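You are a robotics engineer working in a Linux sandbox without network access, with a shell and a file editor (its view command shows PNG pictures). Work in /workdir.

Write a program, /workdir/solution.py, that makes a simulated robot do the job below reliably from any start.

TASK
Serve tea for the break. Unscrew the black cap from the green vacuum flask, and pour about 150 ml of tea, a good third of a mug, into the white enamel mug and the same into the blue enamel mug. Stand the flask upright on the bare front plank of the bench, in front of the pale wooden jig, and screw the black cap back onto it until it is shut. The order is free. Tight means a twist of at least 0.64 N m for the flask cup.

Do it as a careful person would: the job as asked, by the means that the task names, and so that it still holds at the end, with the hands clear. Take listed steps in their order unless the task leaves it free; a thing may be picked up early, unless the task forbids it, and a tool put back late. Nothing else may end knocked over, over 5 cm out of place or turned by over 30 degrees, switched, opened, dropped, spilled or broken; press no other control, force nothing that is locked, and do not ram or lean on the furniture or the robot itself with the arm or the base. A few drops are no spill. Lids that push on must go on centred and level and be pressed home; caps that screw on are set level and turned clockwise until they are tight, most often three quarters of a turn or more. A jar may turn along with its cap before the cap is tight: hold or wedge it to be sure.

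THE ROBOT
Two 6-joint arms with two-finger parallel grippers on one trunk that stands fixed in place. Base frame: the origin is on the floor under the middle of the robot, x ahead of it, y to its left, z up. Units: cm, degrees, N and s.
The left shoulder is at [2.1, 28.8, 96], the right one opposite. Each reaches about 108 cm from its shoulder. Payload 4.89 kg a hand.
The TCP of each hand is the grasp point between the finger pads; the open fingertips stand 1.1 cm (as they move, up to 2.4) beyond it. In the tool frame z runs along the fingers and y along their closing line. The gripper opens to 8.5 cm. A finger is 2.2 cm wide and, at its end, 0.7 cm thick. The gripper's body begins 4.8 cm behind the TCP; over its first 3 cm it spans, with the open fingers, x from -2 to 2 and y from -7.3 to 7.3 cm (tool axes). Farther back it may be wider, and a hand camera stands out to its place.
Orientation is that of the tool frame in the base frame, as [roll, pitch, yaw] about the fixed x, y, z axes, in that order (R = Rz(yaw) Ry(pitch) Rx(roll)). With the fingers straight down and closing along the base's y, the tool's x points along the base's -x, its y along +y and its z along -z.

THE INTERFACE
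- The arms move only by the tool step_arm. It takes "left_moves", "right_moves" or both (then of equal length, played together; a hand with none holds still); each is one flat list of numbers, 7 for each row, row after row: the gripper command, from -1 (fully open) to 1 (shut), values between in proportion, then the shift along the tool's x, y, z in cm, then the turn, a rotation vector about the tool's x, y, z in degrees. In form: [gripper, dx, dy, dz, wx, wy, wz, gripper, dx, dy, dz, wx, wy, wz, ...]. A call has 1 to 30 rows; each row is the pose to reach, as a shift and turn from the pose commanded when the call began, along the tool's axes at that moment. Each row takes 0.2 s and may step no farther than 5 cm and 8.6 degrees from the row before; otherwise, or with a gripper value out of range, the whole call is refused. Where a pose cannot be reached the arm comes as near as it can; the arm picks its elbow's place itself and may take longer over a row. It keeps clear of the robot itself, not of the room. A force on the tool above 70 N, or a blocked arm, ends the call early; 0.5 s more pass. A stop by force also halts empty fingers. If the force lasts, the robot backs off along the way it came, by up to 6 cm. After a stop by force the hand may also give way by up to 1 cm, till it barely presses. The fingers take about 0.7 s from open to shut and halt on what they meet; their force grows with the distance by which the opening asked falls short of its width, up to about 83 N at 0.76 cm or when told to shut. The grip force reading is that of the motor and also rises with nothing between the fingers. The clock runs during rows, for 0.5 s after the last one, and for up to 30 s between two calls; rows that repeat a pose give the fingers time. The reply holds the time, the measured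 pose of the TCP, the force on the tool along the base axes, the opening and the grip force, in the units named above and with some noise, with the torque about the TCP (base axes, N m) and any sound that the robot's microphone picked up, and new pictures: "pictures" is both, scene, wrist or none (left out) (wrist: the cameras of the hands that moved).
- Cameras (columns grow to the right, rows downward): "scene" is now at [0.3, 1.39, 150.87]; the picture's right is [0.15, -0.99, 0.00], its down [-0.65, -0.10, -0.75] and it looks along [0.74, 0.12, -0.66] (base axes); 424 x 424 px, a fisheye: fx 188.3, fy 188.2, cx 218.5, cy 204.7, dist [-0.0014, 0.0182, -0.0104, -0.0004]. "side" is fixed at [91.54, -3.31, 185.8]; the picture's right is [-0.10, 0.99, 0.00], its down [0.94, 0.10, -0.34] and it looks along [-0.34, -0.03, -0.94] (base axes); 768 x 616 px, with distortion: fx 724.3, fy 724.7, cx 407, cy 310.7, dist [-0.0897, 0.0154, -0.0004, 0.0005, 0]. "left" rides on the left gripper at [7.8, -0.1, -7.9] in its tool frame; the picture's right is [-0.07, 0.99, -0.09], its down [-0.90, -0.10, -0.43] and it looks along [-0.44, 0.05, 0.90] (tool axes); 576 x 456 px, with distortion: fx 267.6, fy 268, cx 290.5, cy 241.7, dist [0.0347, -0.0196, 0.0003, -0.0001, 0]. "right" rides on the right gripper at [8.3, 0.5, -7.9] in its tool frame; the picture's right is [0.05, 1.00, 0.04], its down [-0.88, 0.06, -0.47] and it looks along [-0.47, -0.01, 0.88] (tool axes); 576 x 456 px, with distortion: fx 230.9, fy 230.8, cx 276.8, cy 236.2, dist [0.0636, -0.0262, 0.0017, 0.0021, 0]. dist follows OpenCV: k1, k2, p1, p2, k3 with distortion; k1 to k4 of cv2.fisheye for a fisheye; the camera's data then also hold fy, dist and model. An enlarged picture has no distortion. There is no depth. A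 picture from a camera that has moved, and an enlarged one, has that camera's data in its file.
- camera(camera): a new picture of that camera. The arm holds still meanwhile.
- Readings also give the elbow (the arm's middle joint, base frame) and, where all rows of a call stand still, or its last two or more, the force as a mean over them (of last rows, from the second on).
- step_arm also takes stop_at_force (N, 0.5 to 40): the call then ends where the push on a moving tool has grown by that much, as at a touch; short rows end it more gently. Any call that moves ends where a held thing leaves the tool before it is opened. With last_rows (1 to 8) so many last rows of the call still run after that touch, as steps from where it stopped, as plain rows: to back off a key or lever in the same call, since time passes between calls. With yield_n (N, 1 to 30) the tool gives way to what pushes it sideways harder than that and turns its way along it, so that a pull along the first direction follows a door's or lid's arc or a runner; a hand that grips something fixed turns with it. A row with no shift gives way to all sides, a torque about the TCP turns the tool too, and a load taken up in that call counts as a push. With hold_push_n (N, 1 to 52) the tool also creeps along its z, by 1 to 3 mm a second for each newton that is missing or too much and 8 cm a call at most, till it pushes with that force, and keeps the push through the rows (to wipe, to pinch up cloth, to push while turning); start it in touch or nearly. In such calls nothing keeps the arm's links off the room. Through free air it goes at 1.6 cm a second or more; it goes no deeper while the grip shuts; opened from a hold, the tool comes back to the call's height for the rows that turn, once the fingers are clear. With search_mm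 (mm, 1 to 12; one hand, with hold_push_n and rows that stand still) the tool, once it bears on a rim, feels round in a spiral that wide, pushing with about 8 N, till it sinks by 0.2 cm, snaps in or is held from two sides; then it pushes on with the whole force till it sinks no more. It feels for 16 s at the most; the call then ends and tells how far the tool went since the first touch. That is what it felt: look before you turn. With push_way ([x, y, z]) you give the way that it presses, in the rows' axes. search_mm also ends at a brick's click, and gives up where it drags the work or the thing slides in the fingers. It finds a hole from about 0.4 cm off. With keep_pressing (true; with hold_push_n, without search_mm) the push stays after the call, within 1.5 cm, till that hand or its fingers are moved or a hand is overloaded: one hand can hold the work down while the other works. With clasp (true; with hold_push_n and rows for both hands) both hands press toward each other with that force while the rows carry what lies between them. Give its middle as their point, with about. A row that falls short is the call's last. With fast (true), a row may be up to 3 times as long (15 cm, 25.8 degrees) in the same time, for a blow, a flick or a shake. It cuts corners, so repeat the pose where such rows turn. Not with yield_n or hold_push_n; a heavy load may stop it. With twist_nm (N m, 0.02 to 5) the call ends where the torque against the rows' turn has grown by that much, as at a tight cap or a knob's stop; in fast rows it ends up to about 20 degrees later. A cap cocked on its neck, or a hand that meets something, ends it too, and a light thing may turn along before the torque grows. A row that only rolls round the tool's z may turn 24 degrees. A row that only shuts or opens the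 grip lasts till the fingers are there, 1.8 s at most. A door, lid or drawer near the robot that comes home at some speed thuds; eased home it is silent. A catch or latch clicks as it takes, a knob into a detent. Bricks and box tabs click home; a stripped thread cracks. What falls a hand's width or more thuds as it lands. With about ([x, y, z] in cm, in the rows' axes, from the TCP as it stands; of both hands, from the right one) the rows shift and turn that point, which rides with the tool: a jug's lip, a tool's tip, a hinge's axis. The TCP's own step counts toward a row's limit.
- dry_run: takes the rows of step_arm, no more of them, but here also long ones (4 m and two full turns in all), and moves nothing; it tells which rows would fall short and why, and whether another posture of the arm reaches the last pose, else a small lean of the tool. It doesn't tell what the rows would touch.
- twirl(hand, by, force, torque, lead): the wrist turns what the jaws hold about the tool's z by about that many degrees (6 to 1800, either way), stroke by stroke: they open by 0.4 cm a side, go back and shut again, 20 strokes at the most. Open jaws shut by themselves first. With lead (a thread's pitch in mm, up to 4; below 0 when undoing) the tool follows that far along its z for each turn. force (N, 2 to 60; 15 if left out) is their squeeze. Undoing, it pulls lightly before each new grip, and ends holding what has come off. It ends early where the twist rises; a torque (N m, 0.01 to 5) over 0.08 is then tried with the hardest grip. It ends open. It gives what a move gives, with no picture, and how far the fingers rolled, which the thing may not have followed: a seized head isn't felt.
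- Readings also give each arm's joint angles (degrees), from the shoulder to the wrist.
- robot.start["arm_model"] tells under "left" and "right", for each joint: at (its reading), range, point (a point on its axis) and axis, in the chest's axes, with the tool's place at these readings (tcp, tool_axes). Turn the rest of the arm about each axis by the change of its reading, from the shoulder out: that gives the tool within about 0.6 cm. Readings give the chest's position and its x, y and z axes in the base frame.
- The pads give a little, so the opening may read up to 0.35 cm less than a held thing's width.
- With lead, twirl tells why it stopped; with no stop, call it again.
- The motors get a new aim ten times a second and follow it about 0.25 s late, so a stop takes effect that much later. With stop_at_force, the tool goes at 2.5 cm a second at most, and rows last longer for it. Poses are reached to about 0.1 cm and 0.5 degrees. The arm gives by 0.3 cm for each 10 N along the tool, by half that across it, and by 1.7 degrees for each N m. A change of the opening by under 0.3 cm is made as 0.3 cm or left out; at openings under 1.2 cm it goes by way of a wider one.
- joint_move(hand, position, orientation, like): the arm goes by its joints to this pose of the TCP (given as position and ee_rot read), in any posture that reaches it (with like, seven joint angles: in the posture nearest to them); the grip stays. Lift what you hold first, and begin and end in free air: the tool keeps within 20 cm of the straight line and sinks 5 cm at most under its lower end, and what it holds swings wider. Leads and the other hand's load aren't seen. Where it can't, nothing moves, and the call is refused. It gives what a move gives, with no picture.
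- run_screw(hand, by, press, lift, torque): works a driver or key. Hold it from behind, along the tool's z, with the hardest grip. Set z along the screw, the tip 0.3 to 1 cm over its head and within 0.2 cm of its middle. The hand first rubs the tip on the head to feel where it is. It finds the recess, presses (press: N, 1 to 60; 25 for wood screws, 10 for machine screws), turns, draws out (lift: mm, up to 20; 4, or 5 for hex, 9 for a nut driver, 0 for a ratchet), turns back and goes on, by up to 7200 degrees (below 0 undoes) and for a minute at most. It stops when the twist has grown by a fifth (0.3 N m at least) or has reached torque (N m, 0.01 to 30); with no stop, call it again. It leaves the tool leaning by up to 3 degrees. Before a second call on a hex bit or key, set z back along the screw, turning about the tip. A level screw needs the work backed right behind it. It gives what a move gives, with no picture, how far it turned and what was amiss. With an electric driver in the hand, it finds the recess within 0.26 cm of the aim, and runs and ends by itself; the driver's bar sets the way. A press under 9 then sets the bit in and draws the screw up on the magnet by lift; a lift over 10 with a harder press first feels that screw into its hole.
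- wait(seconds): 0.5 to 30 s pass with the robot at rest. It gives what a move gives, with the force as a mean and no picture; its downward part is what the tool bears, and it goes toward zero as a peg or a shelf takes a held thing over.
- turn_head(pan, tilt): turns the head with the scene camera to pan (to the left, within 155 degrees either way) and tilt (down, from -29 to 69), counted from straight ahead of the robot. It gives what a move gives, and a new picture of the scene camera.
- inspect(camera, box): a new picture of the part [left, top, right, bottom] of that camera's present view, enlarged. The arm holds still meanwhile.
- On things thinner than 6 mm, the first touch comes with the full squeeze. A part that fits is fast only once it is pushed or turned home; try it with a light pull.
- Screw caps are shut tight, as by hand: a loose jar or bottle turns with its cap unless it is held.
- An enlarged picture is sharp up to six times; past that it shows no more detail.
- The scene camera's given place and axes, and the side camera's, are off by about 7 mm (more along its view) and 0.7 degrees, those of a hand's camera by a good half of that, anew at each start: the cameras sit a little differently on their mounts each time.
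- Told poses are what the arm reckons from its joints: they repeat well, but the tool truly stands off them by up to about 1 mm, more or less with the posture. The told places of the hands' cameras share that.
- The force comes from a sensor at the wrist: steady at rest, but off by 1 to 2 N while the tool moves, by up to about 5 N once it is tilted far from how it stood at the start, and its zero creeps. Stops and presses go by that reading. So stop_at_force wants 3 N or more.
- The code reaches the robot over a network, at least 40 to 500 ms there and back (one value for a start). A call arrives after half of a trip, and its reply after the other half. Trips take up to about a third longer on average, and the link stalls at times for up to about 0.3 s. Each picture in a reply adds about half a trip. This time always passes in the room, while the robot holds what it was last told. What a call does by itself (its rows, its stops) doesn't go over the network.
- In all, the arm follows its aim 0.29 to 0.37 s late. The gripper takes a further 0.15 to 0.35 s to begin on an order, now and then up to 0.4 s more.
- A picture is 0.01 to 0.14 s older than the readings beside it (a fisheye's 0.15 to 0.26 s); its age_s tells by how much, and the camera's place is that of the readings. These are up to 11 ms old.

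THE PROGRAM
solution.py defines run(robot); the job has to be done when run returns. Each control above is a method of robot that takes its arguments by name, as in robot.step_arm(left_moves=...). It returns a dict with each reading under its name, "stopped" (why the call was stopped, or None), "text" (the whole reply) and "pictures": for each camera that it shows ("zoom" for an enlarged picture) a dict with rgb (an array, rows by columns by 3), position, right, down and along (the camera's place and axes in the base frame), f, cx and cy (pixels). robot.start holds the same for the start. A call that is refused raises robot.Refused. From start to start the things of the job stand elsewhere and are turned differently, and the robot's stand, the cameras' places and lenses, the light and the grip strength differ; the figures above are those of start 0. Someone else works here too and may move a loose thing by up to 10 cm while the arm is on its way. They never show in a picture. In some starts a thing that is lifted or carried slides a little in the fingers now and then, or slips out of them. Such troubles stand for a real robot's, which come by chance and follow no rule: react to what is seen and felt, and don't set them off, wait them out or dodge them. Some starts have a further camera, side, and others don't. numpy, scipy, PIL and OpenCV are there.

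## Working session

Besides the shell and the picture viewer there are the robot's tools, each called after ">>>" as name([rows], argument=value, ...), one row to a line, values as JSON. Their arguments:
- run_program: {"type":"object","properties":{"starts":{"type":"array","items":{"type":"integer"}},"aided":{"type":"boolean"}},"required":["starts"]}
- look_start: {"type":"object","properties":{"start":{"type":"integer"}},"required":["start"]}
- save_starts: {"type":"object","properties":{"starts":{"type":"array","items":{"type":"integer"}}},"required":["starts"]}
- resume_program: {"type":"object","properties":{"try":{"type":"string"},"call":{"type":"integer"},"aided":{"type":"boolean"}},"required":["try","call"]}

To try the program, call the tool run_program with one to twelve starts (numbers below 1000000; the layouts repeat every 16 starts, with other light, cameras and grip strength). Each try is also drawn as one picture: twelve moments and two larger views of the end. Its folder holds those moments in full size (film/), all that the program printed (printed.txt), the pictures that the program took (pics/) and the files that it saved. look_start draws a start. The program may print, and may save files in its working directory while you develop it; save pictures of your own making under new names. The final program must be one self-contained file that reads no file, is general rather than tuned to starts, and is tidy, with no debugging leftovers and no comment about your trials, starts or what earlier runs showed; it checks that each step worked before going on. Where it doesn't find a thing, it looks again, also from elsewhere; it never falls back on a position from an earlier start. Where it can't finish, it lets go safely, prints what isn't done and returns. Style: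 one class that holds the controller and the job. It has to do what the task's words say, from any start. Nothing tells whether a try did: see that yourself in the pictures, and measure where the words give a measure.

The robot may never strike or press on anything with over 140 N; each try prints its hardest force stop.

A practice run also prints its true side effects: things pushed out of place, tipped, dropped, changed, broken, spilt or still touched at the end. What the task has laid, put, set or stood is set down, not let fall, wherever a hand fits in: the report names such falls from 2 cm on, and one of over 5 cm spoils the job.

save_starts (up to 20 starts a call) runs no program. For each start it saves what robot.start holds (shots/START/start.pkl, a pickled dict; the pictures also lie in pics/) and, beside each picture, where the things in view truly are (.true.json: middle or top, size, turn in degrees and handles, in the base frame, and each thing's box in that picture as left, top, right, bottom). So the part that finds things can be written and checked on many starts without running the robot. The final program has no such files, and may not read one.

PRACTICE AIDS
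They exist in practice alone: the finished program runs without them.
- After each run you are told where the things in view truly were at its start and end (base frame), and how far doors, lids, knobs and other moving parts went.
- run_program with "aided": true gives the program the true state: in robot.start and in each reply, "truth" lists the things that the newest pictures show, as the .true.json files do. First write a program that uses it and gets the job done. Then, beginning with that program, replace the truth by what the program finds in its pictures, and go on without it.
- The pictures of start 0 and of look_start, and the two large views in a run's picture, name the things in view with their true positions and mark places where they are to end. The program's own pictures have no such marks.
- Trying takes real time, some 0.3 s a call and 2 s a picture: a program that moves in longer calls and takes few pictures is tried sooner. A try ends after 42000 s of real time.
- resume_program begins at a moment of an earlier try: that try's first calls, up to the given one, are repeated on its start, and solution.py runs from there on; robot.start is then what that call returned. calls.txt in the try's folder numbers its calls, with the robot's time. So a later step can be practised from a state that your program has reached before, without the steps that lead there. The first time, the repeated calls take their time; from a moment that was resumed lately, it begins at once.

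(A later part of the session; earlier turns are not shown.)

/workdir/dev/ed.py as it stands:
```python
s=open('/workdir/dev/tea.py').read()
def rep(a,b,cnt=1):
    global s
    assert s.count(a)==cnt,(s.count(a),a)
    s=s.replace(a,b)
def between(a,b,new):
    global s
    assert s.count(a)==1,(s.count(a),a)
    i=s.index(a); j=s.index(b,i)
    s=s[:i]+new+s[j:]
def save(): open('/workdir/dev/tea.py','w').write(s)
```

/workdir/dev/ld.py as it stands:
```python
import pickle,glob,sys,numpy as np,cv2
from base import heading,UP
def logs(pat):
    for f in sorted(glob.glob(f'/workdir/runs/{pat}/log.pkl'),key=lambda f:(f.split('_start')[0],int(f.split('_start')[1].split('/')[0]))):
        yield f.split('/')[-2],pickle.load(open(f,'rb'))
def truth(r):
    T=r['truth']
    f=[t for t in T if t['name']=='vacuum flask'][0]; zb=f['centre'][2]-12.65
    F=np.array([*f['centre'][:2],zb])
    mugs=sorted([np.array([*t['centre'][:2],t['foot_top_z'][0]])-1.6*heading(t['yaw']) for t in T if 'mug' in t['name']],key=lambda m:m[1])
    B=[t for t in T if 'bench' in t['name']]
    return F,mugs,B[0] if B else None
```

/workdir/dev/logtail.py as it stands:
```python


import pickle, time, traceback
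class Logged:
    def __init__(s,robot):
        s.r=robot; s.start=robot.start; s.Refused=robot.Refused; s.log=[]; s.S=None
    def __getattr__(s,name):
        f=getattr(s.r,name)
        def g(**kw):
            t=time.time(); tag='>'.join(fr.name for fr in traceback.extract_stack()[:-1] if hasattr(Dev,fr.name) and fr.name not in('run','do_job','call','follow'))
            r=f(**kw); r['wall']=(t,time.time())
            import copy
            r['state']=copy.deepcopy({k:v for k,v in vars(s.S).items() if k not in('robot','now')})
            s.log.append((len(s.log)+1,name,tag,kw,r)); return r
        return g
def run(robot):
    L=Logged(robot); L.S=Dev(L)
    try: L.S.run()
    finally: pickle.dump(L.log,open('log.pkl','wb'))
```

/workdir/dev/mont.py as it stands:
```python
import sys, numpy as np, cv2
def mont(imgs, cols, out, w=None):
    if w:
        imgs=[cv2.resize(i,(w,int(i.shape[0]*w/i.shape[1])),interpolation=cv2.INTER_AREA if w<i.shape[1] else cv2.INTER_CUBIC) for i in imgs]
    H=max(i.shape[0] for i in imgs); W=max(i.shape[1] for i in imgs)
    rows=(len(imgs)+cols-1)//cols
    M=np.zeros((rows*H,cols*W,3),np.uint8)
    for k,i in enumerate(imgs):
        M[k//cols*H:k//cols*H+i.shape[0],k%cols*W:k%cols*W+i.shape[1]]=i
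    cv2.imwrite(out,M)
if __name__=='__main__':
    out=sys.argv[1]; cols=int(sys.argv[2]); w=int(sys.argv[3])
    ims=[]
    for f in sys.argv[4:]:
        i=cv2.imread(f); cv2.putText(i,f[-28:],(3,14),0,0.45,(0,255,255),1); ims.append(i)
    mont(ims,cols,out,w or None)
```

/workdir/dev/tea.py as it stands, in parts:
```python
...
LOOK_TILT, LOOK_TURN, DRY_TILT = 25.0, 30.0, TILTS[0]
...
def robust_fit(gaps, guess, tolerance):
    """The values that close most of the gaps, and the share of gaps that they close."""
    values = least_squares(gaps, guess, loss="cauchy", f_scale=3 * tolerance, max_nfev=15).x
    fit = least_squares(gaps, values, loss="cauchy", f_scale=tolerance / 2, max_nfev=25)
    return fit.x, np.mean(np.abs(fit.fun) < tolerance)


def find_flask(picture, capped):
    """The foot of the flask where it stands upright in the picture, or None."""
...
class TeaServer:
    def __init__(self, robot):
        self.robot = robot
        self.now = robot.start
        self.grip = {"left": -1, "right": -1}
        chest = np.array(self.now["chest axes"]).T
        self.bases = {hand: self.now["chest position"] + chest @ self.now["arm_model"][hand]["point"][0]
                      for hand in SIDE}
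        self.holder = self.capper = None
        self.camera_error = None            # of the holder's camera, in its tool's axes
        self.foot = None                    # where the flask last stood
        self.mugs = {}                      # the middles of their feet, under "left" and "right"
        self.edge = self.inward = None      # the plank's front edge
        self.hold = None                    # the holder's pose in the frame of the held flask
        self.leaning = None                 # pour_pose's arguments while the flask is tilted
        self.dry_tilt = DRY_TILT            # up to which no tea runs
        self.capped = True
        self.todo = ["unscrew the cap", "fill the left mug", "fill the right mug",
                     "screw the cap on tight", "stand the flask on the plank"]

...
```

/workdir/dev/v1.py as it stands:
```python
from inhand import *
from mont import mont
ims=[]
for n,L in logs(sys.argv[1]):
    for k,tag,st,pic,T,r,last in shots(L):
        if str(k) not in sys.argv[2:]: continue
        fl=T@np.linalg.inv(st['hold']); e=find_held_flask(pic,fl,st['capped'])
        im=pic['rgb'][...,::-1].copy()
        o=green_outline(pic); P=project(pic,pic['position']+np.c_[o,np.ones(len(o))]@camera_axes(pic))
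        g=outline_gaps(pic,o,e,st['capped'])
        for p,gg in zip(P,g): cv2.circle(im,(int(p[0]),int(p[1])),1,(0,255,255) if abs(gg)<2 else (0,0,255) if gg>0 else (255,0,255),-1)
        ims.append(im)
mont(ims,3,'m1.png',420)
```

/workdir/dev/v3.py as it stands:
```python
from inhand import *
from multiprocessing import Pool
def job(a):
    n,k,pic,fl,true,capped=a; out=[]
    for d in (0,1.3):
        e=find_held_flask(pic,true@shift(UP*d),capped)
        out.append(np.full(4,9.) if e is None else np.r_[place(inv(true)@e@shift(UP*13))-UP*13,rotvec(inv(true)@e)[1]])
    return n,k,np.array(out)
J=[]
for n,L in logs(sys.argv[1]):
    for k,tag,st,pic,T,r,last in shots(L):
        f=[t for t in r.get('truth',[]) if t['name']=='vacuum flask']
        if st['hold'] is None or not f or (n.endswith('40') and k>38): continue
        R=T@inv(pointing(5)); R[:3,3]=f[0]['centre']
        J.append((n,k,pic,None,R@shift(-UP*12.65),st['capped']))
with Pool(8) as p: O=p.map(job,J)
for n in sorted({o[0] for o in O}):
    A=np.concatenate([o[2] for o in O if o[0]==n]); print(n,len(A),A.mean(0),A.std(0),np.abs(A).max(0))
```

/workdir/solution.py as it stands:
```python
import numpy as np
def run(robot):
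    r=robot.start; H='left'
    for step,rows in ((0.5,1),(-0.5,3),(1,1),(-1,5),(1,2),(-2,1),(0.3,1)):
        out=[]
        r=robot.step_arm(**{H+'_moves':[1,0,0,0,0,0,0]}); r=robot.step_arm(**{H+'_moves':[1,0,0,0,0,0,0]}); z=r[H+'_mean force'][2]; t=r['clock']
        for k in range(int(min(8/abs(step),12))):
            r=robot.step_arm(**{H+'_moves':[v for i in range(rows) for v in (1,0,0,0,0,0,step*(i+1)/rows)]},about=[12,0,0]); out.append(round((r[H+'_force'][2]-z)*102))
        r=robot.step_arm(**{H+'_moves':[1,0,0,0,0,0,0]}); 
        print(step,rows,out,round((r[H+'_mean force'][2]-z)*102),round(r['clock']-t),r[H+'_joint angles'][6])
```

```bash
cd /workdir/dev && sed -n 420,910p tea.py
```

```text
    def survey(self):
        """Find the flask, the plank's edge and both mugs with the head's camera."""
        for pan, tilt in ((0, 38), (15, 45), (-15, 30)):
            self.call("turn_head", pan=pan, tilt=tilt)
            scene = self.now["pictures"]["scene"]
            wide = self.zoom(scene, np.add(scene["position"], scene["along"]), 120)
            foot = find_flask(wide, self.capped)
            if foot is not None:
                foot = find_flask(self.zoom(scene, foot + UP * GRIP_HEIGHT, 36), self.capped)
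            edge = None if foot is None else find_front_edge(wide, foot)
            if edge is None:
                continue
            self.foot, (self.edge, self.inward) = foot, edge
            rims, mugs = [], []
            for y in (-48, -16, 16, 48):
                middle = self.on_plank(14, y) + UP * MUG_HEIGHT
                rims += find_rims(self.zoom(scene, middle, 45), middle, 18)
            for _, rim in sorted(rims, key=lambda found: -found[0]):
                if self.depth(rim) > 0 and all(apart(rim, mug) > 11 for mug in mugs):
                    mugs.append(rim - UP * MUG_HEIGHT)
            if len(mugs) >= 2:
                self.mugs = dict(zip(("right", "left"), sorted(mugs[:2], key=lambda mug: mug[1])))
                return
        raise RuntimeError("the flask and the two mugs are not all to be seen")

    def snapshot(self):
        """A new picture of the holder's camera, with its place corrected."""
        picture = dict(self.robot.camera(camera=self.holder)["pictures"][self.holder])
        error = np.zeros(3) if self.camera_error is None else self.camera_error
        picture["position"] = picture["position"] + self.tool(self.holder)[:3, :3] @ error
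        return picture

    def watch_mugs(self, picture):
        """Renew the places of the mugs that this picture shows from near by; returns their names."""
        seen = []
        for name, mug in self.mugs.items():
            if apart(mug, picture["position"]) < 42:
                rims = [rim for _, rim in find_rims(picture, mug + UP * MUG_HEIGHT, 12)
                        if apart(rim, mug) < apart(rim, self.mugs[OTHER[name]])]
                if rims:
                    self.mugs[name] = fit_rim(picture, rims[0]) - UP * MUG_HEIGHT
                    seen.append(name)
        return seen

    def sight_flask(self):
        """Renew the place of the standing flask by the holder's camera; returns by how much."""
        picture = self.snapshot()
        foot = find_flask(picture, self.capped)
        if foot is None:
            return math.inf
        change, self.foot = apart(foot, self.foot), foot
        for point in (self.edge, *self.mugs.values()):
            point[2] = foot[2]
        self.watch_mugs(picture)
        return change

    def calibrate(self):
        """Learn how the holder's camera sits, from where it sees the flask with the hand swung."""
        axes, feet = [], []
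        for swing, roll in ((-18, 20), (0, -20), (18, 20), (0, 0)):
            self.move(self.holder, self.facing(self.foot) @ turn(UP, swing)
                      @ shift([-7.5, 0, GRIP_HEIGHT + 2]) @ pointing(GRIP_PITCH) @ turn(UP, roll))
            axes.append(np.c_[np.eye(3), -self.tool(self.holder)[:3, :3]])
            feet.append(find_flask(self.snapshot(), self.capped))
            if feet[-1] is None or apart(feet[-1], self.foot) > 1.5:
                return
        values, scatter = np.linalg.lstsq(np.vstack(axes), np.hstack(feet), rcond=None)[:2]
        if scatter[0] < 0.2:
            self.camera_error = values[3:]

    def still_held(self, picture):
        """Whether the flask sits in the fingers as before; if not, its new seat is noted."""
        expected = self.flask()
        seen = find_held_flask(picture, expected, self.capped)
        if seen is None:
            self.hold = None
            return False
        if displacement(seen, expected) < 0.6 and self.grips(self.holder):
            return True
        self.hold = inv(seen) @ self.tool(self.holder)
        return False

    # ------------------------------------------------------------ planning

    def flask(self):
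        return self.tool(self.holder) @ inv(self.hold)

    def tilt(self):
        return math.degrees(math.acos(min(1, self.flask()[2, 2])))

    def depth(self, point):
        """How far a point lies behind the plank's front edge."""
        return (point - self.edge) @ self.inward

    def on_plank(self, depth, y):
        along = np.cross(UP, self.inward)
        point = self.edge + depth * self.inward
        return point + along * (y - point[1]) / along[1]

    def room(self, start, end=None):
        return min(apart(mug, start, end) for mug in self.mugs.values())

    def facing(self, foot):
        """An upright flask with its x along the way that the holder's fingers best point."""
        return shift(foot) @ turn(UP, 0.8 * bearing(foot - self.bases[self.holder]))

    def holder_strain(self, flask):
        return self.strain(self.holder, flask @ shift(UP * GRIP_HEIGHT) @ pointing(GRIP_PITCH))

    def passes_mugs(self, start, end):
        """Whether the flask can skim the bench from start to end without nearing a mug."""
        return all(apart(mug, start, end) > min(MUG_ROOM - 1, apart(mug, start) - 0.3)
                   for mug in self.mugs.values())

    def best_spot(self, cost):
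        """The least cost of the places on and just before the plank, and that place."""
        spots = [self.on_plank(depth, y) for depth in range(-6, 15) for y in range(-76, 77, 2)]
        return min(((cost(spot), spot) for spot in spots), key=lambda option: option[0])

    def flask_spot(self, start, for_capping):
        """Cost and place to stand the flask, or to hold it within the capper's reach."""
        def cost(spot):
            if self.room(spot) < MUG_ROOM - 1 or (self.depth(spot) < 7.5 and not for_capping):
                return math.inf
            strain = self.holder_strain(self.facing(spot))
            if for_capping:
                strain += self.strain(self.capper, self.over(spot, CAP_GRIP_HEIGHT + CAP_LIFT))
            return (strain + max(0, 10 - self.depth(spot)) + max(0, MUG_ROOM + 2 - self.room(spot))
                    + 0.05 * apart(spot, start) + (0 if self.passes_mugs(start, spot) else 20))

        return self.best_spot(cost)

    def cap_spot(self):
        """Cost and place to rest the cap: on the capper's side, out of the pouring's way."""
        def cost(spot):
            beyond = SIDE[self.capper] * (spot - self.mugs[self.capper])[1]
            if self.depth(spot) < 6 or beyond < 19:
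                return math.inf
            return (self.strain(self.capper, self.over(spot, CAP_GRIP_HEIGHT + CAP_LIFT))
                    + abs(10 - self.depth(spot)) + 0.1 * abs(beyond - 24))

        return self.best_spot(cost)

    def pour_way(self, name, start):
        """Cost and heading in which to tilt the flask, from between the mugs, toward this one."""
        mug, other = self.mugs[name], self.mugs[OTHER[name]]

        def cost(toward):
            poses = [pour_pose(mug, toward, tilt) for tilt in (0, LOOK_TILT, 35, 45, 55, DRY_TILT, 100)]
            stand, tail = place(poses[0]), place(poses[-1])
            hand = (mug + tail) / 2
            room = min(apart(other, stand, tail), apart(other, hand, hand - 30 * poses[-1][:3, 0]))
            if room < MUG_ROOM - 1.5 or self.depth(tail) > 26:
                return math.inf
            askew = bearing(poses[1][:3, 0]) - bearing(self.facing(stand)[:3, 0])
            return (max(0, 6 - self.depth(stand)) + max(0, MUG_ROOM + 1 - room) + (askew / 30) ** 2
                    + max(map(self.holder_strain, poses)) + (0 if self.passes_mugs(start, stand) else 20))

        return min((cost(toward), toward) for toward in SIDE[name] * np.arange(30, 151, 3))

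    @staticmethod
    def chosen(option, what):
        cost, choice = option
        if cost == math.inf:
            raise RuntimeError(f"there is no reachable {what}")
        return choice

    def choose_hands(self):
        """Give the flask to the hand for which capping and both pours come easier."""
        costs = {}
        for self.holder, self.capper in OTHER.items():
            cost, spot = self.flask_spot(self.foot, for_capping=True)
            costs[self.holder] = (cost + self.cap_spot()[0]
                                  + sum(self.pour_way(name, spot)[0] for name in self.mugs))
        self.holder = self.chosen(min((cost, hand) for hand, cost in costs.items()), "way to do the job")
        self.capper = OTHER[self.holder]

    # ------------------------------------------------------------ the flask

    def take_flask(self):
        """Near the standing flask in steps, looking at each, and grip it."""
        steps = (18, 7.5, 0)
        step = 0
        for _ in range(16):
            grasp = shift([-steps[step], 0, GRIP_HEIGHT + steps[step] / 6]) @ pointing(GRIP_PITCH)
            self.move(self.holder, self.facing(self.foot) @ grasp, stride=1.5 if step == 2 else 4)
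            change = self.sight_flask()
            if step == 1 and change < 2 and self.camera_error is None:
                self.calibrate()
            elif change > (4, 2, 0.7)[step]:
                self.move(self.holder, self.tool(self.holder) @ shift(UP * (steps[step] - steps[0])))
                step = 0
                if change == math.inf:
                    self.look_around()
            elif step < 2:
                step += 1
            else:
                self.set_grip(self.holder, 1)
                if self.grips(self.holder):
                    foot = place(inv(self.tool(self.holder)) @ shift(self.foot)) * [1, 0, 1]
                    self.hold = pointing(GRIP_PITCH) @ shift(-foot)
                    return
                self.set_grip(self.holder, -1)
                step = 0
        raise RuntimeError("the flask could not be gripped")

    def look_around(self):
        """Take the empty holder out of the head's view and find everything anew."""
        self.move(self.holder, shift(UP * 10) @ self.tool(self.holder))
        self.move(self.holder, shift([52, 55 * SIDE[self.holder], self.foot[2] + 25]) @ pointing(GRIP_PITCH))
        self.survey()

    def guide(self, flasks):
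        """Take the flask through these poses, then look; returns the picture if it is well held."""
        stopped = self.follow(self.holder, [flask @ self.hold for flask in flasks])
        if not stopped and displacement(self.flask(), flasks[-1]) > 1:
            raise RuntimeError(f"the {self.holder} hand cannot reach its aim")
        picture = self.snapshot()
        return picture if self.still_held(picture) and not stopped else None

    def carry(self, goal):
        """Carry the upright flask just above the bench, or over the mugs where they are in the way."""
        start = self.flask()
        height = HOVER if self.passes_mugs(place(start), place(goal)) else MUG_HEIGHT + 3
        lifted, arrived = (shift(UP * (self.foot[2] + height - pose[2, 3])) @ pose for pose in (start, goal))
        if start[2, 3] < lifted[2, 3] - 0.5 and not self.guide(glide(start, lifted, stride=height / 3)):
            return None
        picture = self.guide(glide(self.flask(), arrived, stride=3))
        if picture:
            self.watch_mugs(picture)
        return picture

    def lean(self, mug, toward, tilt):
        """Tilt the flask along its pouring path."""
        before = self.tilt()
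        self.leaning = (mug, toward) if tilt else None
        path = glide(self.flask(), pour_pose(mug, toward, before), stride=1.5)
        path += [pour_pose(mug, toward, before + (tilt - before) * share)
                 for share in eased(abs(tilt - before) / 6)]
        return self.guide(path)

    def bring(self, for_capping):
        """Stand the flask, still held, on a fitting place; tells whether it stayed well held."""
        if self.leaning and not self.lean(*self.leaning, 0):
            return False
        spot = self.chosen(self.flask_spot(place(self.flask()), for_capping), "place for the flask")
        if not self.carry(self.facing(spot)):
            return False
        borne = self.lower(self.holder, self.flask()[2, 3] - spot[2])
        standing = borne and self.flask()[2, 3] < spot[2] + 0.6
        return self.still_held(self.snapshot()) and (standing or for_capping)

    def stand_flask(self):
        """Stand the flask on the plank, let go and draw back."""
        for _ in range(4):
            if self.hold is None or self.bring(for_capping=False):
                break
        else:
            raise RuntimeError("the flask could not be stood on the plank")
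        self.foot = np.r_[place(self.tool(self.holder))[:2], self.foot[2]]
        self.hold = self.leaning = None
        self.set_grip(self.holder, -1)
        self.move(self.holder, self.tool(self.holder) @ shift(UP * -14), stride=2)

    def regrip(self):
        self.stand_flask()
        self.take_flask()

    def present(self):
        """Hold the flask upright where the capper reaches it."""
        for _ in range(5):
            if self.bring(for_capping=True):
                return
            self.regrip()
        raise RuntimeError("the flask keeps slipping")

    # ------------------------------------------------------------ the cap

    @staticmethod
    def over(point, height, angle=180):
        """The capper pointing down at this height over a point."""
        return shift(point + UP * height) @ turn(UP, angle) @ pointing(90)

    def cap_middle(self):
        """Where the capper grips the cap while that is on the held flask."""
        return place(self.flask() @ shift(UP * CAP_GRIP_HEIGHT))

    def cap_way(self, middle):
        """The corners of the cap's way, from over the neck and past a mug to its place of rest."""
        spot = self.chosen(self.cap_spot(), "place for the cap")
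        way = heading(bearing(spot - middle))
        corners = ((middle, CAP_LIFT), (middle + 11 * way, CAP_LIFT), (spot - 3 * way, 14), (spot, 6))
        return [self.over(point, height, CAP_TURN) for point, height in corners]

    def uncap(self):
        """Unscrew the cap and rest it on the plank, still held."""
        self.present()
        middle, angle = self.cap_middle(), bearing(-self.flask()[:3, 0])
        self.move(self.capper, self.over(middle - AHEAD * 10, 16, angle), self.over(middle, 6, angle))
        if self.probe(self.capper, -UP * 6, force=8):
            raise RuntimeError("the fingers do not go over the cap")
        self.unscrew()
        self.rest_cap()
        self.todo.remove("unscrew the cap")

    def unscrew(self):
        """Turn the cap stroke by stroke, until it follows a pull."""
        for twist in (3, 1, 1, 1, 2, 2, 2):
            self.set_grip(self.capper, 1)
            turned = self.over(self.cap_middle(), 0.3, CAP_TURN)
            self.follow(self.capper, glide(self.tool(self.capper), turned), twist_nm=twist)
            if not self.probe(self.capper, UP * 1.5, 0.2, force=12) and self.grips(self.capper):
                self.capped = False
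                return
            self.set_grip(self.capper, -1)
            self.move(self.capper, self.over(self.cap_middle(), 0.15, CAP_TURN - 160))
        raise RuntimeError("the cap does not come off")

    def rest_cap(self):
        """Take the held cap from the neck, stand it on the plank, and grip it anew if it has slid."""
        way, drop = self.cap_way(self.cap_middle()), 6 - (CAP_GRIP_HEIGHT - CAP_SEAT)
        self.move(self.capper, *way)
        if not (self.lower(self.capper, drop) and self.grips(self.capper)):
            raise RuntimeError("the cap is lost")
        if self.tool(self.capper)[2, 3] > way[-1][2, 3] - drop + 0.4:
            self.set_grip(self.capper, -1)
            self.move(self.capper, shift(-UP * drop) @ way[-1], stride=1)
            self.set_grip(self.capper, 1)

    def seat_cap(self):
        """Bring the cap over the neck and slide it down; tells whether it reached the thread."""
        middle = self.cap_middle()
        way = self.cap_way(middle)
        self.move(self.capper, shift(UP * 3) @ self.tool(self.capper), *way[-2::-1])
        self.move(self.capper, way[0])
        self.lower(self.capper, CAP_LIFT - 0.5)
        for width in (5, 10):
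            if self.tool(self.capper)[2, 3] > middle[2] + 3:
                self.follow(self.capper, [self.tool(self.capper)] * 3, hold_push_n=8, search_mm=width)
        return self.tool(self.capper)[2, 3] < middle[2] + 3

    def tighten(self):
        """Screw the seated cap down; tells whether it ran on its thread and came tight."""
        self.set_grip(self.capper, -1)
        self.move(self.capper, self.over(self.cap_middle(), 0.3, CAP_TURN), stride=1)
        self.capped, rolled = True, 0
        for torque in (1.5 * TIGHT, 1.15 * TIGHT):
            stopped = self.call("twirl", hand=self.capper, by=720, force=60, torque=torque, lead=3)
            rolled += self.now["fingers rolled"]
            if "torque asked" in (stopped or ""):
                return rolled > 180
        return False

    def recap(self):
        """Set the cap level on the neck and screw it tight."""
        for _ in range(4):
            self.present()
            if self.seat_cap():
                if self.tighten():
                    self.todo.remove("screw the cap on tight")
                    return
                self.unscrew()
            self.rest_cap()
        raise RuntimeError("the cap does not go on")

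    def clear_capper(self):
        """Let go of the cap and draw back."""
        self.set_grip(self.capper, -1)
        start = self.tool(self.capper)
        raised = shift(UP * (self.foot[2] + CAP_GRIP_HEIGHT + CAP_LIFT - start[2, 3])) @ start
        self.move(self.capper, raised, shift([-20, 15 * SIDE[self.capper], 5]) @ raised, stride=3)

    # ------------------------------------------------------------ pouring

    def face_mug(self, name):
        """Lean the flask to where the holder's camera looks into the mug; returns that picture."""
        for _ in range(10):
            mug = self.mugs[name]
            if self.leaning and apart(mug, self.leaning[0]) < 2.5:
                picture = self.lean(mug, self.leaning[1], LOOK_TILT)
                if picture and name not in self.watch_mugs(picture):
                    self.stand_flask()
                    self.look_around()
                    self.take_flask()
                elif picture and apart(self.mugs[name], self.leaning[0]) < 2.5:
                    return picture
            elif self.leaning:
                picture = self.lean(*self.leaning, 0)
            else:
                start = place(self.flask())
                toward = self.chosen(self.pour_way(name, start), f"way to pour into the {name} mug")
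                stand = pour_pose(mug, toward, 0)
                distance = apart(start, place(stand))
                halt = 9 / distance if distance > 14 else 0
                picture = self.carry(shift((start - place(stand)) * halt) @ stand)
                if picture and not halt:
                    self.leaning = (mug, toward)
            if not picture:
                self.regrip()
        raise RuntimeError(f"the flask could not be brought to the {name} mug")

    def weigh(self, seconds):
        """The holder's load in ml of tea, from a zero that lasts only until it moves."""
        self.call("wait", seconds=seconds)
        return -self.now[f"{self.holder}_mean force"][2] / 0.00981

    def tip(self, tilt, step):
        """Tilt on evenly, with the lip over the mug."""
        tilts = np.linspace(self.tilt(), tilt, 2 + int(abs(tilt - self.tilt()) / step))[1:]
        stopped = self.follow(self.holder, [pour_pose(*self.leaning, t) @ self.hold for t in tilts])
        if stopped:
            raise RuntimeError(f"the pouring hand was stopped: {stopped}")

    def gauge(self):
        """Tilt in steps until the flask grows lighter; that tilt tells how much it held."""
        for tilt in np.arange(DRY_TILT + 8, TILTS[-1], 2.5):
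            self.tip(tilt, 0.8)
            losses = -np.diff([self.weigh(1) for _ in range(3)])
            if losses.sum() > 8 and losses.min() > 2:
                return np.interp(self.tilt(), TILTS, KEPT) + losses.sum()
        raise RuntimeError("no tea comes out")

    def dose(self, amount):
        """Tilt slowly to where the flask keeps this much less, and let that run out."""
        if self.tea is None:
            self.tea = self.gauge()
        self.tea -= amount
        tilt = brimming(self.tea)
        self.tip(tilt, 0.25)
        self.tip(tilt, 0.25)
        self.weigh(2)

    def serve(self, name):
        """Pour into a mug, and top it up until the level is seen to be right."""
        poured = 0.0
        for _ in range(8):
            picture = self.face_mug(name)
            volume = tea_volume(picture, self.mugs[name] + UP * MUG_HEIGHT) or poured
            if volume > ENOUGH:
                print(f"The {name} mug holds about {volume:.0f} ml.")
                self.todo.remove(f"fill the {name} mug")
                return
            dry = DRY_TILT if self.tea is None else brimming(self.tea) - 4
            if self.lean(self.mugs[name], self.leaning[1], dry):
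                self.dose(SERVING - volume)
                poured = SERVING
                if self.lean(*self.leaning, DRY_TILT):
                    continue
            self.regrip()
        raise RuntimeError(f"the {name} mug does not fill")

    # ------------------------------------------------------------ the job

    def prepare(self):
        """Raise the hands out of the head's view, look, and bring the holder before the flask."""
        for hand in SIDE:
            self.move(hand, self.over(np.array([45, 35 * SIDE[hand], 0]), 130))
        self.survey()
        self.choose_hands()
        ready = self.foot + [min(-21, 55 - self.foot[0]), 10 * SIDE[self.holder], 24]
        self.call("joint_move", hand=self.holder, position=ready.tolist(),
                  orientation=[180, GRIP_PITCH - 90, 0], like=[10, 20, 0, 110, 40, -80, 0])

    def leave_flask(self):
        """Stand the flask on the plank for good, and see that it stands there."""
        self.stand_flask()
        if self.sight_flask() == math.inf or not FOOT_RADIUS < self.depth(self.foot) < 22:
            raise RuntimeError("the flask is not seen standing on the plank")
        self.todo.remove("stand the flask on the plank")

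    def attempt(self, step, *arguments):
        try:
            step(*arguments)
        except (RuntimeError, self.robot.Refused) as error:
            print(f"Trouble: {error}.")
            return False
        return True

    def run(self):
        if self.attempt(self.prepare) and self.attempt(self.take_flask):
            if self.attempt(self.uncap):
                for name in (self.holder, self.capper):
                    self.attempt(self.serve, name)
                self.attempt(self.recap)
            self.attempt(self.clear_capper)
            self.attempt(self.leave_flask)
        print(f"Not done: {', '.join(self.todo)}." if self.todo else "Tea is served.")


def run(robot):
    TeaServer(robot).run()
```

View /workdir/start0/pics/000_side.png

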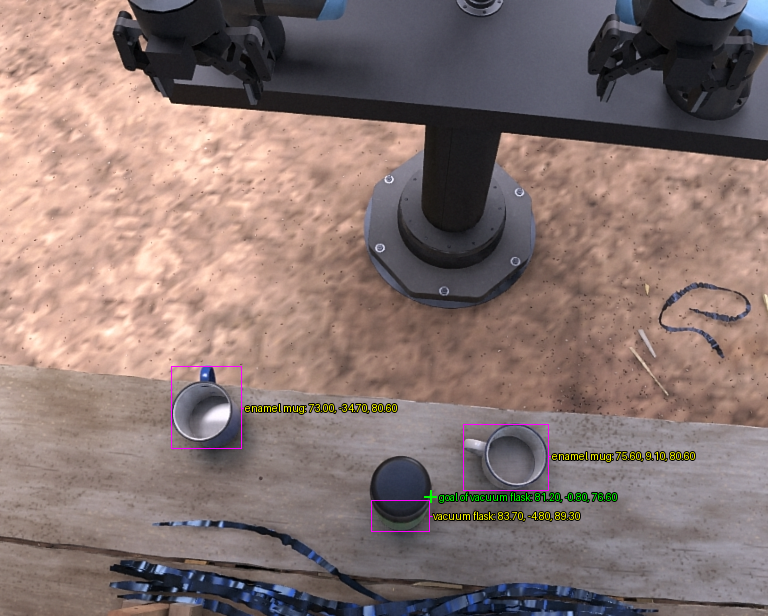

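```bash
cd /workdir/dev && python3 - <<'E'
from ed import *
rep("        self.dry_tilt = DRY_TILT            # up to which no tea runs\n","        self.tea = None                     # what the flask holds, once that is known\n")
save()
E
python3 v1.py 010_start40 29 31 33 35 37 ; python3 inhand.py 010_start40 | head -30
```

```text
010_start40 [ 0.23  0.32 -1.02]
12 take_flask>sight_flask err [ 0.8   0.61 -0.19]
14 take_flask>sight_flask err [ 0.76  0.5  -0.27]
16 take_flask>calibrate err [ 0.94  0.25 -0.14]
18 take_flask>calibrate err [ 0.74  0.38 -0.36]
20 take_flask>calibrate err [ 0.56  0.8  -0.14]
22 take_flask>calibrate err [ 0.78  0.48 -0.27]
24 take_flask>sight_flask err [-0.12 -0.04  0.04]
26 take_flask>sight_flask err [-0.18 -0.13  0.03]
29 carry>guide true [ 0.2   0.11 -1.81] tilt -0 seen [ 0.1  -0.02 -1.73] -0.2 top [ 0.05 -0.02]
31 carry>guide true [ 0.18  0.13 -0.08] tilt 1 seen [ 0.75 -0.02  1.18] -10.5 top [-1.5  -0.02]
33 carry>guide true [-0.83  0.16 -1.14] tilt 10 seen [-0.91  0.03 -1.03] 10.5 top [1.35 0.03]
35 carry>guide true [0.16 0.09 0.04] tilt -0 seen [ 0.06 -0.01  0.09] -0.7 top [-0.09 -0.01]
37 carry>guide true [ 0.14  0.13 -0.09] tilt 0 seen [ 0.88 -0.03  1.35] -12.2 top [-1.74 -0.03]
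39 carry>guide true [-1.56  0.17 -1.91] tilt 15 seen [-1.68  0.05 -1.78] 17.6 top [2.05 0.05]
41 stand_flask>bring true [-1.61  0.19 -1.91] tilt 15 seen [-1.7   0.05 -1.79] 17.7 top [2.07 0.05]
46 carry>guide true [-1.61  0.13 -1.9 ] tilt 18 seen [-1.71  0.02 -1.83] 17.9 top [2.09 0.02]
48 stand_flask>bring true [-1.64  0.14 -1.9 ] tilt 18 seen [-1.72  0.02 -1.83] 17.8 top [2.07 0.02]
50 carry>guide true [-1.6   0.19 -1.9 ] tilt 18 seen [-1.69  0.01 -1.82] 17.9 top [2.1  0.01]
52 stand_flask>bring true [-1.65  0.17 -1.91] tilt 18 seen [-1.72 -0.   -1.85] 18.0 top [ 2.09 -0.  ]
54 carry>guide true [-1.59  0.13 -1.88] tilt 18 seen [-1.74  0.01 -1.84] 18.0 top [2.08 0.01]
56 stand_flask>bring true [-1.65  0.16 -1.88] tilt 18 seen [-1.72  0.02 -1.83] 18.0 top [2.1  0.02]
58 carry>guide true [-1.59  0.1  -1.87] tilt 19 seen [-1.7  -0.01 -1.84] 17.9 top [ 2.09 -0.01]
60 stand_flask>bring true [-1.62  0.12 -1.88] tilt 18 seen [-1.74  0.02 -1.84] 18.0 top [2.07 0.02]
```

View /workdir/dev/m1.png

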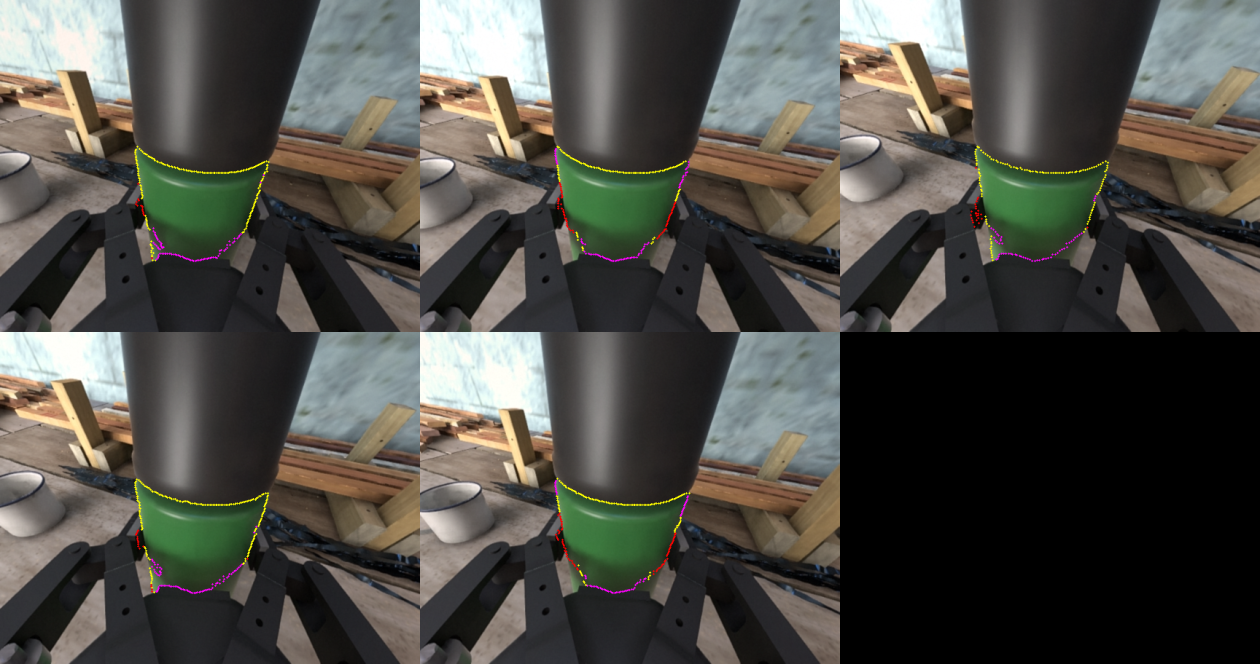

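```bash
cd /workdir/dev && python3 - <<'E'
from ed import *
between("def robust_fit(","def find_flask(",'''def robust_fit(gaps, guess, tolerance):
    """The values that close most of the gaps, and the share of gaps that they close."""
    rough = least_squares(gaps, guess, loss="cauchy", f_scale=3 * tolerance, max_nfev=15).x
    fits = [least_squares(gaps, start, loss="cauchy", f_scale=tolerance / 2, max_nfev=25)
            for start in (guess, rough)]
    fit = min(fits, key=lambda fit: np.minimum(np.abs(fit.fun), tolerance).sum())
    return fit.x, np.mean(np.abs(fit.fun) < tolerance)


''')
save()
E
sed -i 's/Pool(8)/Pool(2)/' v3.py; time python3 v3.py '010_*'; python3 inhand.py 010_start40 | sed -n 10,18p
```

```text
010_start32 12 [0.03 0.01 0.06 0.  ] [0.03 0.03 0.01 0.26] [0.08 0.05 0.09 0.44]
010_start33 56 [-0.05 -0.03  0.02 -0.68] [0.05 0.05 0.04 0.69] [0.14 0.15 0.09 1.88]
010_start34 12 [-0.01  0.09  0.05  0.09] [0.04 0.03 0.02 0.23] [0.06 0.16 0.1  0.38]
010_start35 46 [-0.05  0.06 -0.02  0.34] [0.03 0.04 0.04 0.44] [0.12 0.13 0.11 1.43]
010_start36 50 [-0.07 -0.06 -0.01 -0.1 ] [0.04 0.04 0.05 0.54] [0.15 0.14 0.11 1.49]
010_start37 54 [ 0.02  0.06  0.1  -0.2 ] [0.03 0.03 0.03 0.21] [0.07 0.11 0.14 0.75]
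010_start38 62 [-0.07  0.21 -0.15 -0.15] [0.08 0.05 0.07 0.48] [0.18 0.3  0.35 1.42]
010_start39 46 [ 0.01 -0.05 -0.    0.56] [0.03 0.04 0.03 0.27] [0.07 0.13 0.09 1.29]
010_start40 10 [-0.11 -0.12  0.09 -0.21] [0.02 0.01 0.03 0.2 ] [0.16 0.13 0.13 0.46]
010_start41 46 [ 0.02  0.03  0.01 -0.51] [0.03 0.04 0.03 0.36] [0.09 0.15 0.07 0.9 ]
010_start42 44 [ 0.08 -0.1   0.04 -0.22] [0.04 0.04 0.04 0.36] [0.13 0.18 0.1  0.84]
010_start43 60 [-0.06 -0.03  0.12 -0.16] [0.03 0.04 0.04 0.11] [0.12 0.09 0.18 0.35]
29 carry>guide true [ 0.2   0.11 -1.81] tilt -0 seen [ 0.1  -0.02 -1.73] -0.2 top [ 0.05 -0.02]
31 carry>guide true [ 0.18  0.13 -0.08] tilt 1 seen [0.02 0.01 0.05] -0.4 top [-0.05  0.01]
33 carry>guide true [-0.83  0.16 -1.14] tilt 10 seen [-0.91  0.03 -1.03] 10.5 top [1.35 0.03]
35 carry>guide true [0.16 0.09 0.04] tilt -0 seen [ 0.06 -0.01  0.09] -0.7 top [-0.09 -0.01]
37 carry>guide true [ 0.14  0.13 -0.09] tilt 0 seen [ 0.02  0.   -0.01] -0.2 top [-0.02  0.  ]
39 carry>guide true [-1.56  0.17 -1.91] tilt 15 seen [-1.68  0.05 -1.78] 17.6 top [2.05 0.05]
41 stand_flask>bring true [-1.61  0.19 -1.91] tilt 15 seen [-1.7   0.05 -1.79] 17.7 top [2.07 0.05]
46 carry>guide true [-1.61  0.13 -1.9 ] tilt 18 seen [-1.71  0.02 -1.83] 17.9 top [2.09 0.02]
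48 stand_flask>bring true [-1.64  0.14 -1.9 ] tilt 18 seen [-1.72  0.02 -1.83] 17.8 top [2.07 0.02]
real	0m32.583s
user	0m59.694s
sys	0m1.120s
```

```bash
cd /workdir/dev && cat > d1.py <<'E'


class Dev(TeaServer):
    def dose(self,amount):
        pass
E
cp tea.py tea_v3.py; cat tea.py d1.py logtail.py > ../solution.py && python3 -c "import ast;ast.parse(open('../solution.py').read())"
```

```text
(no output)
```

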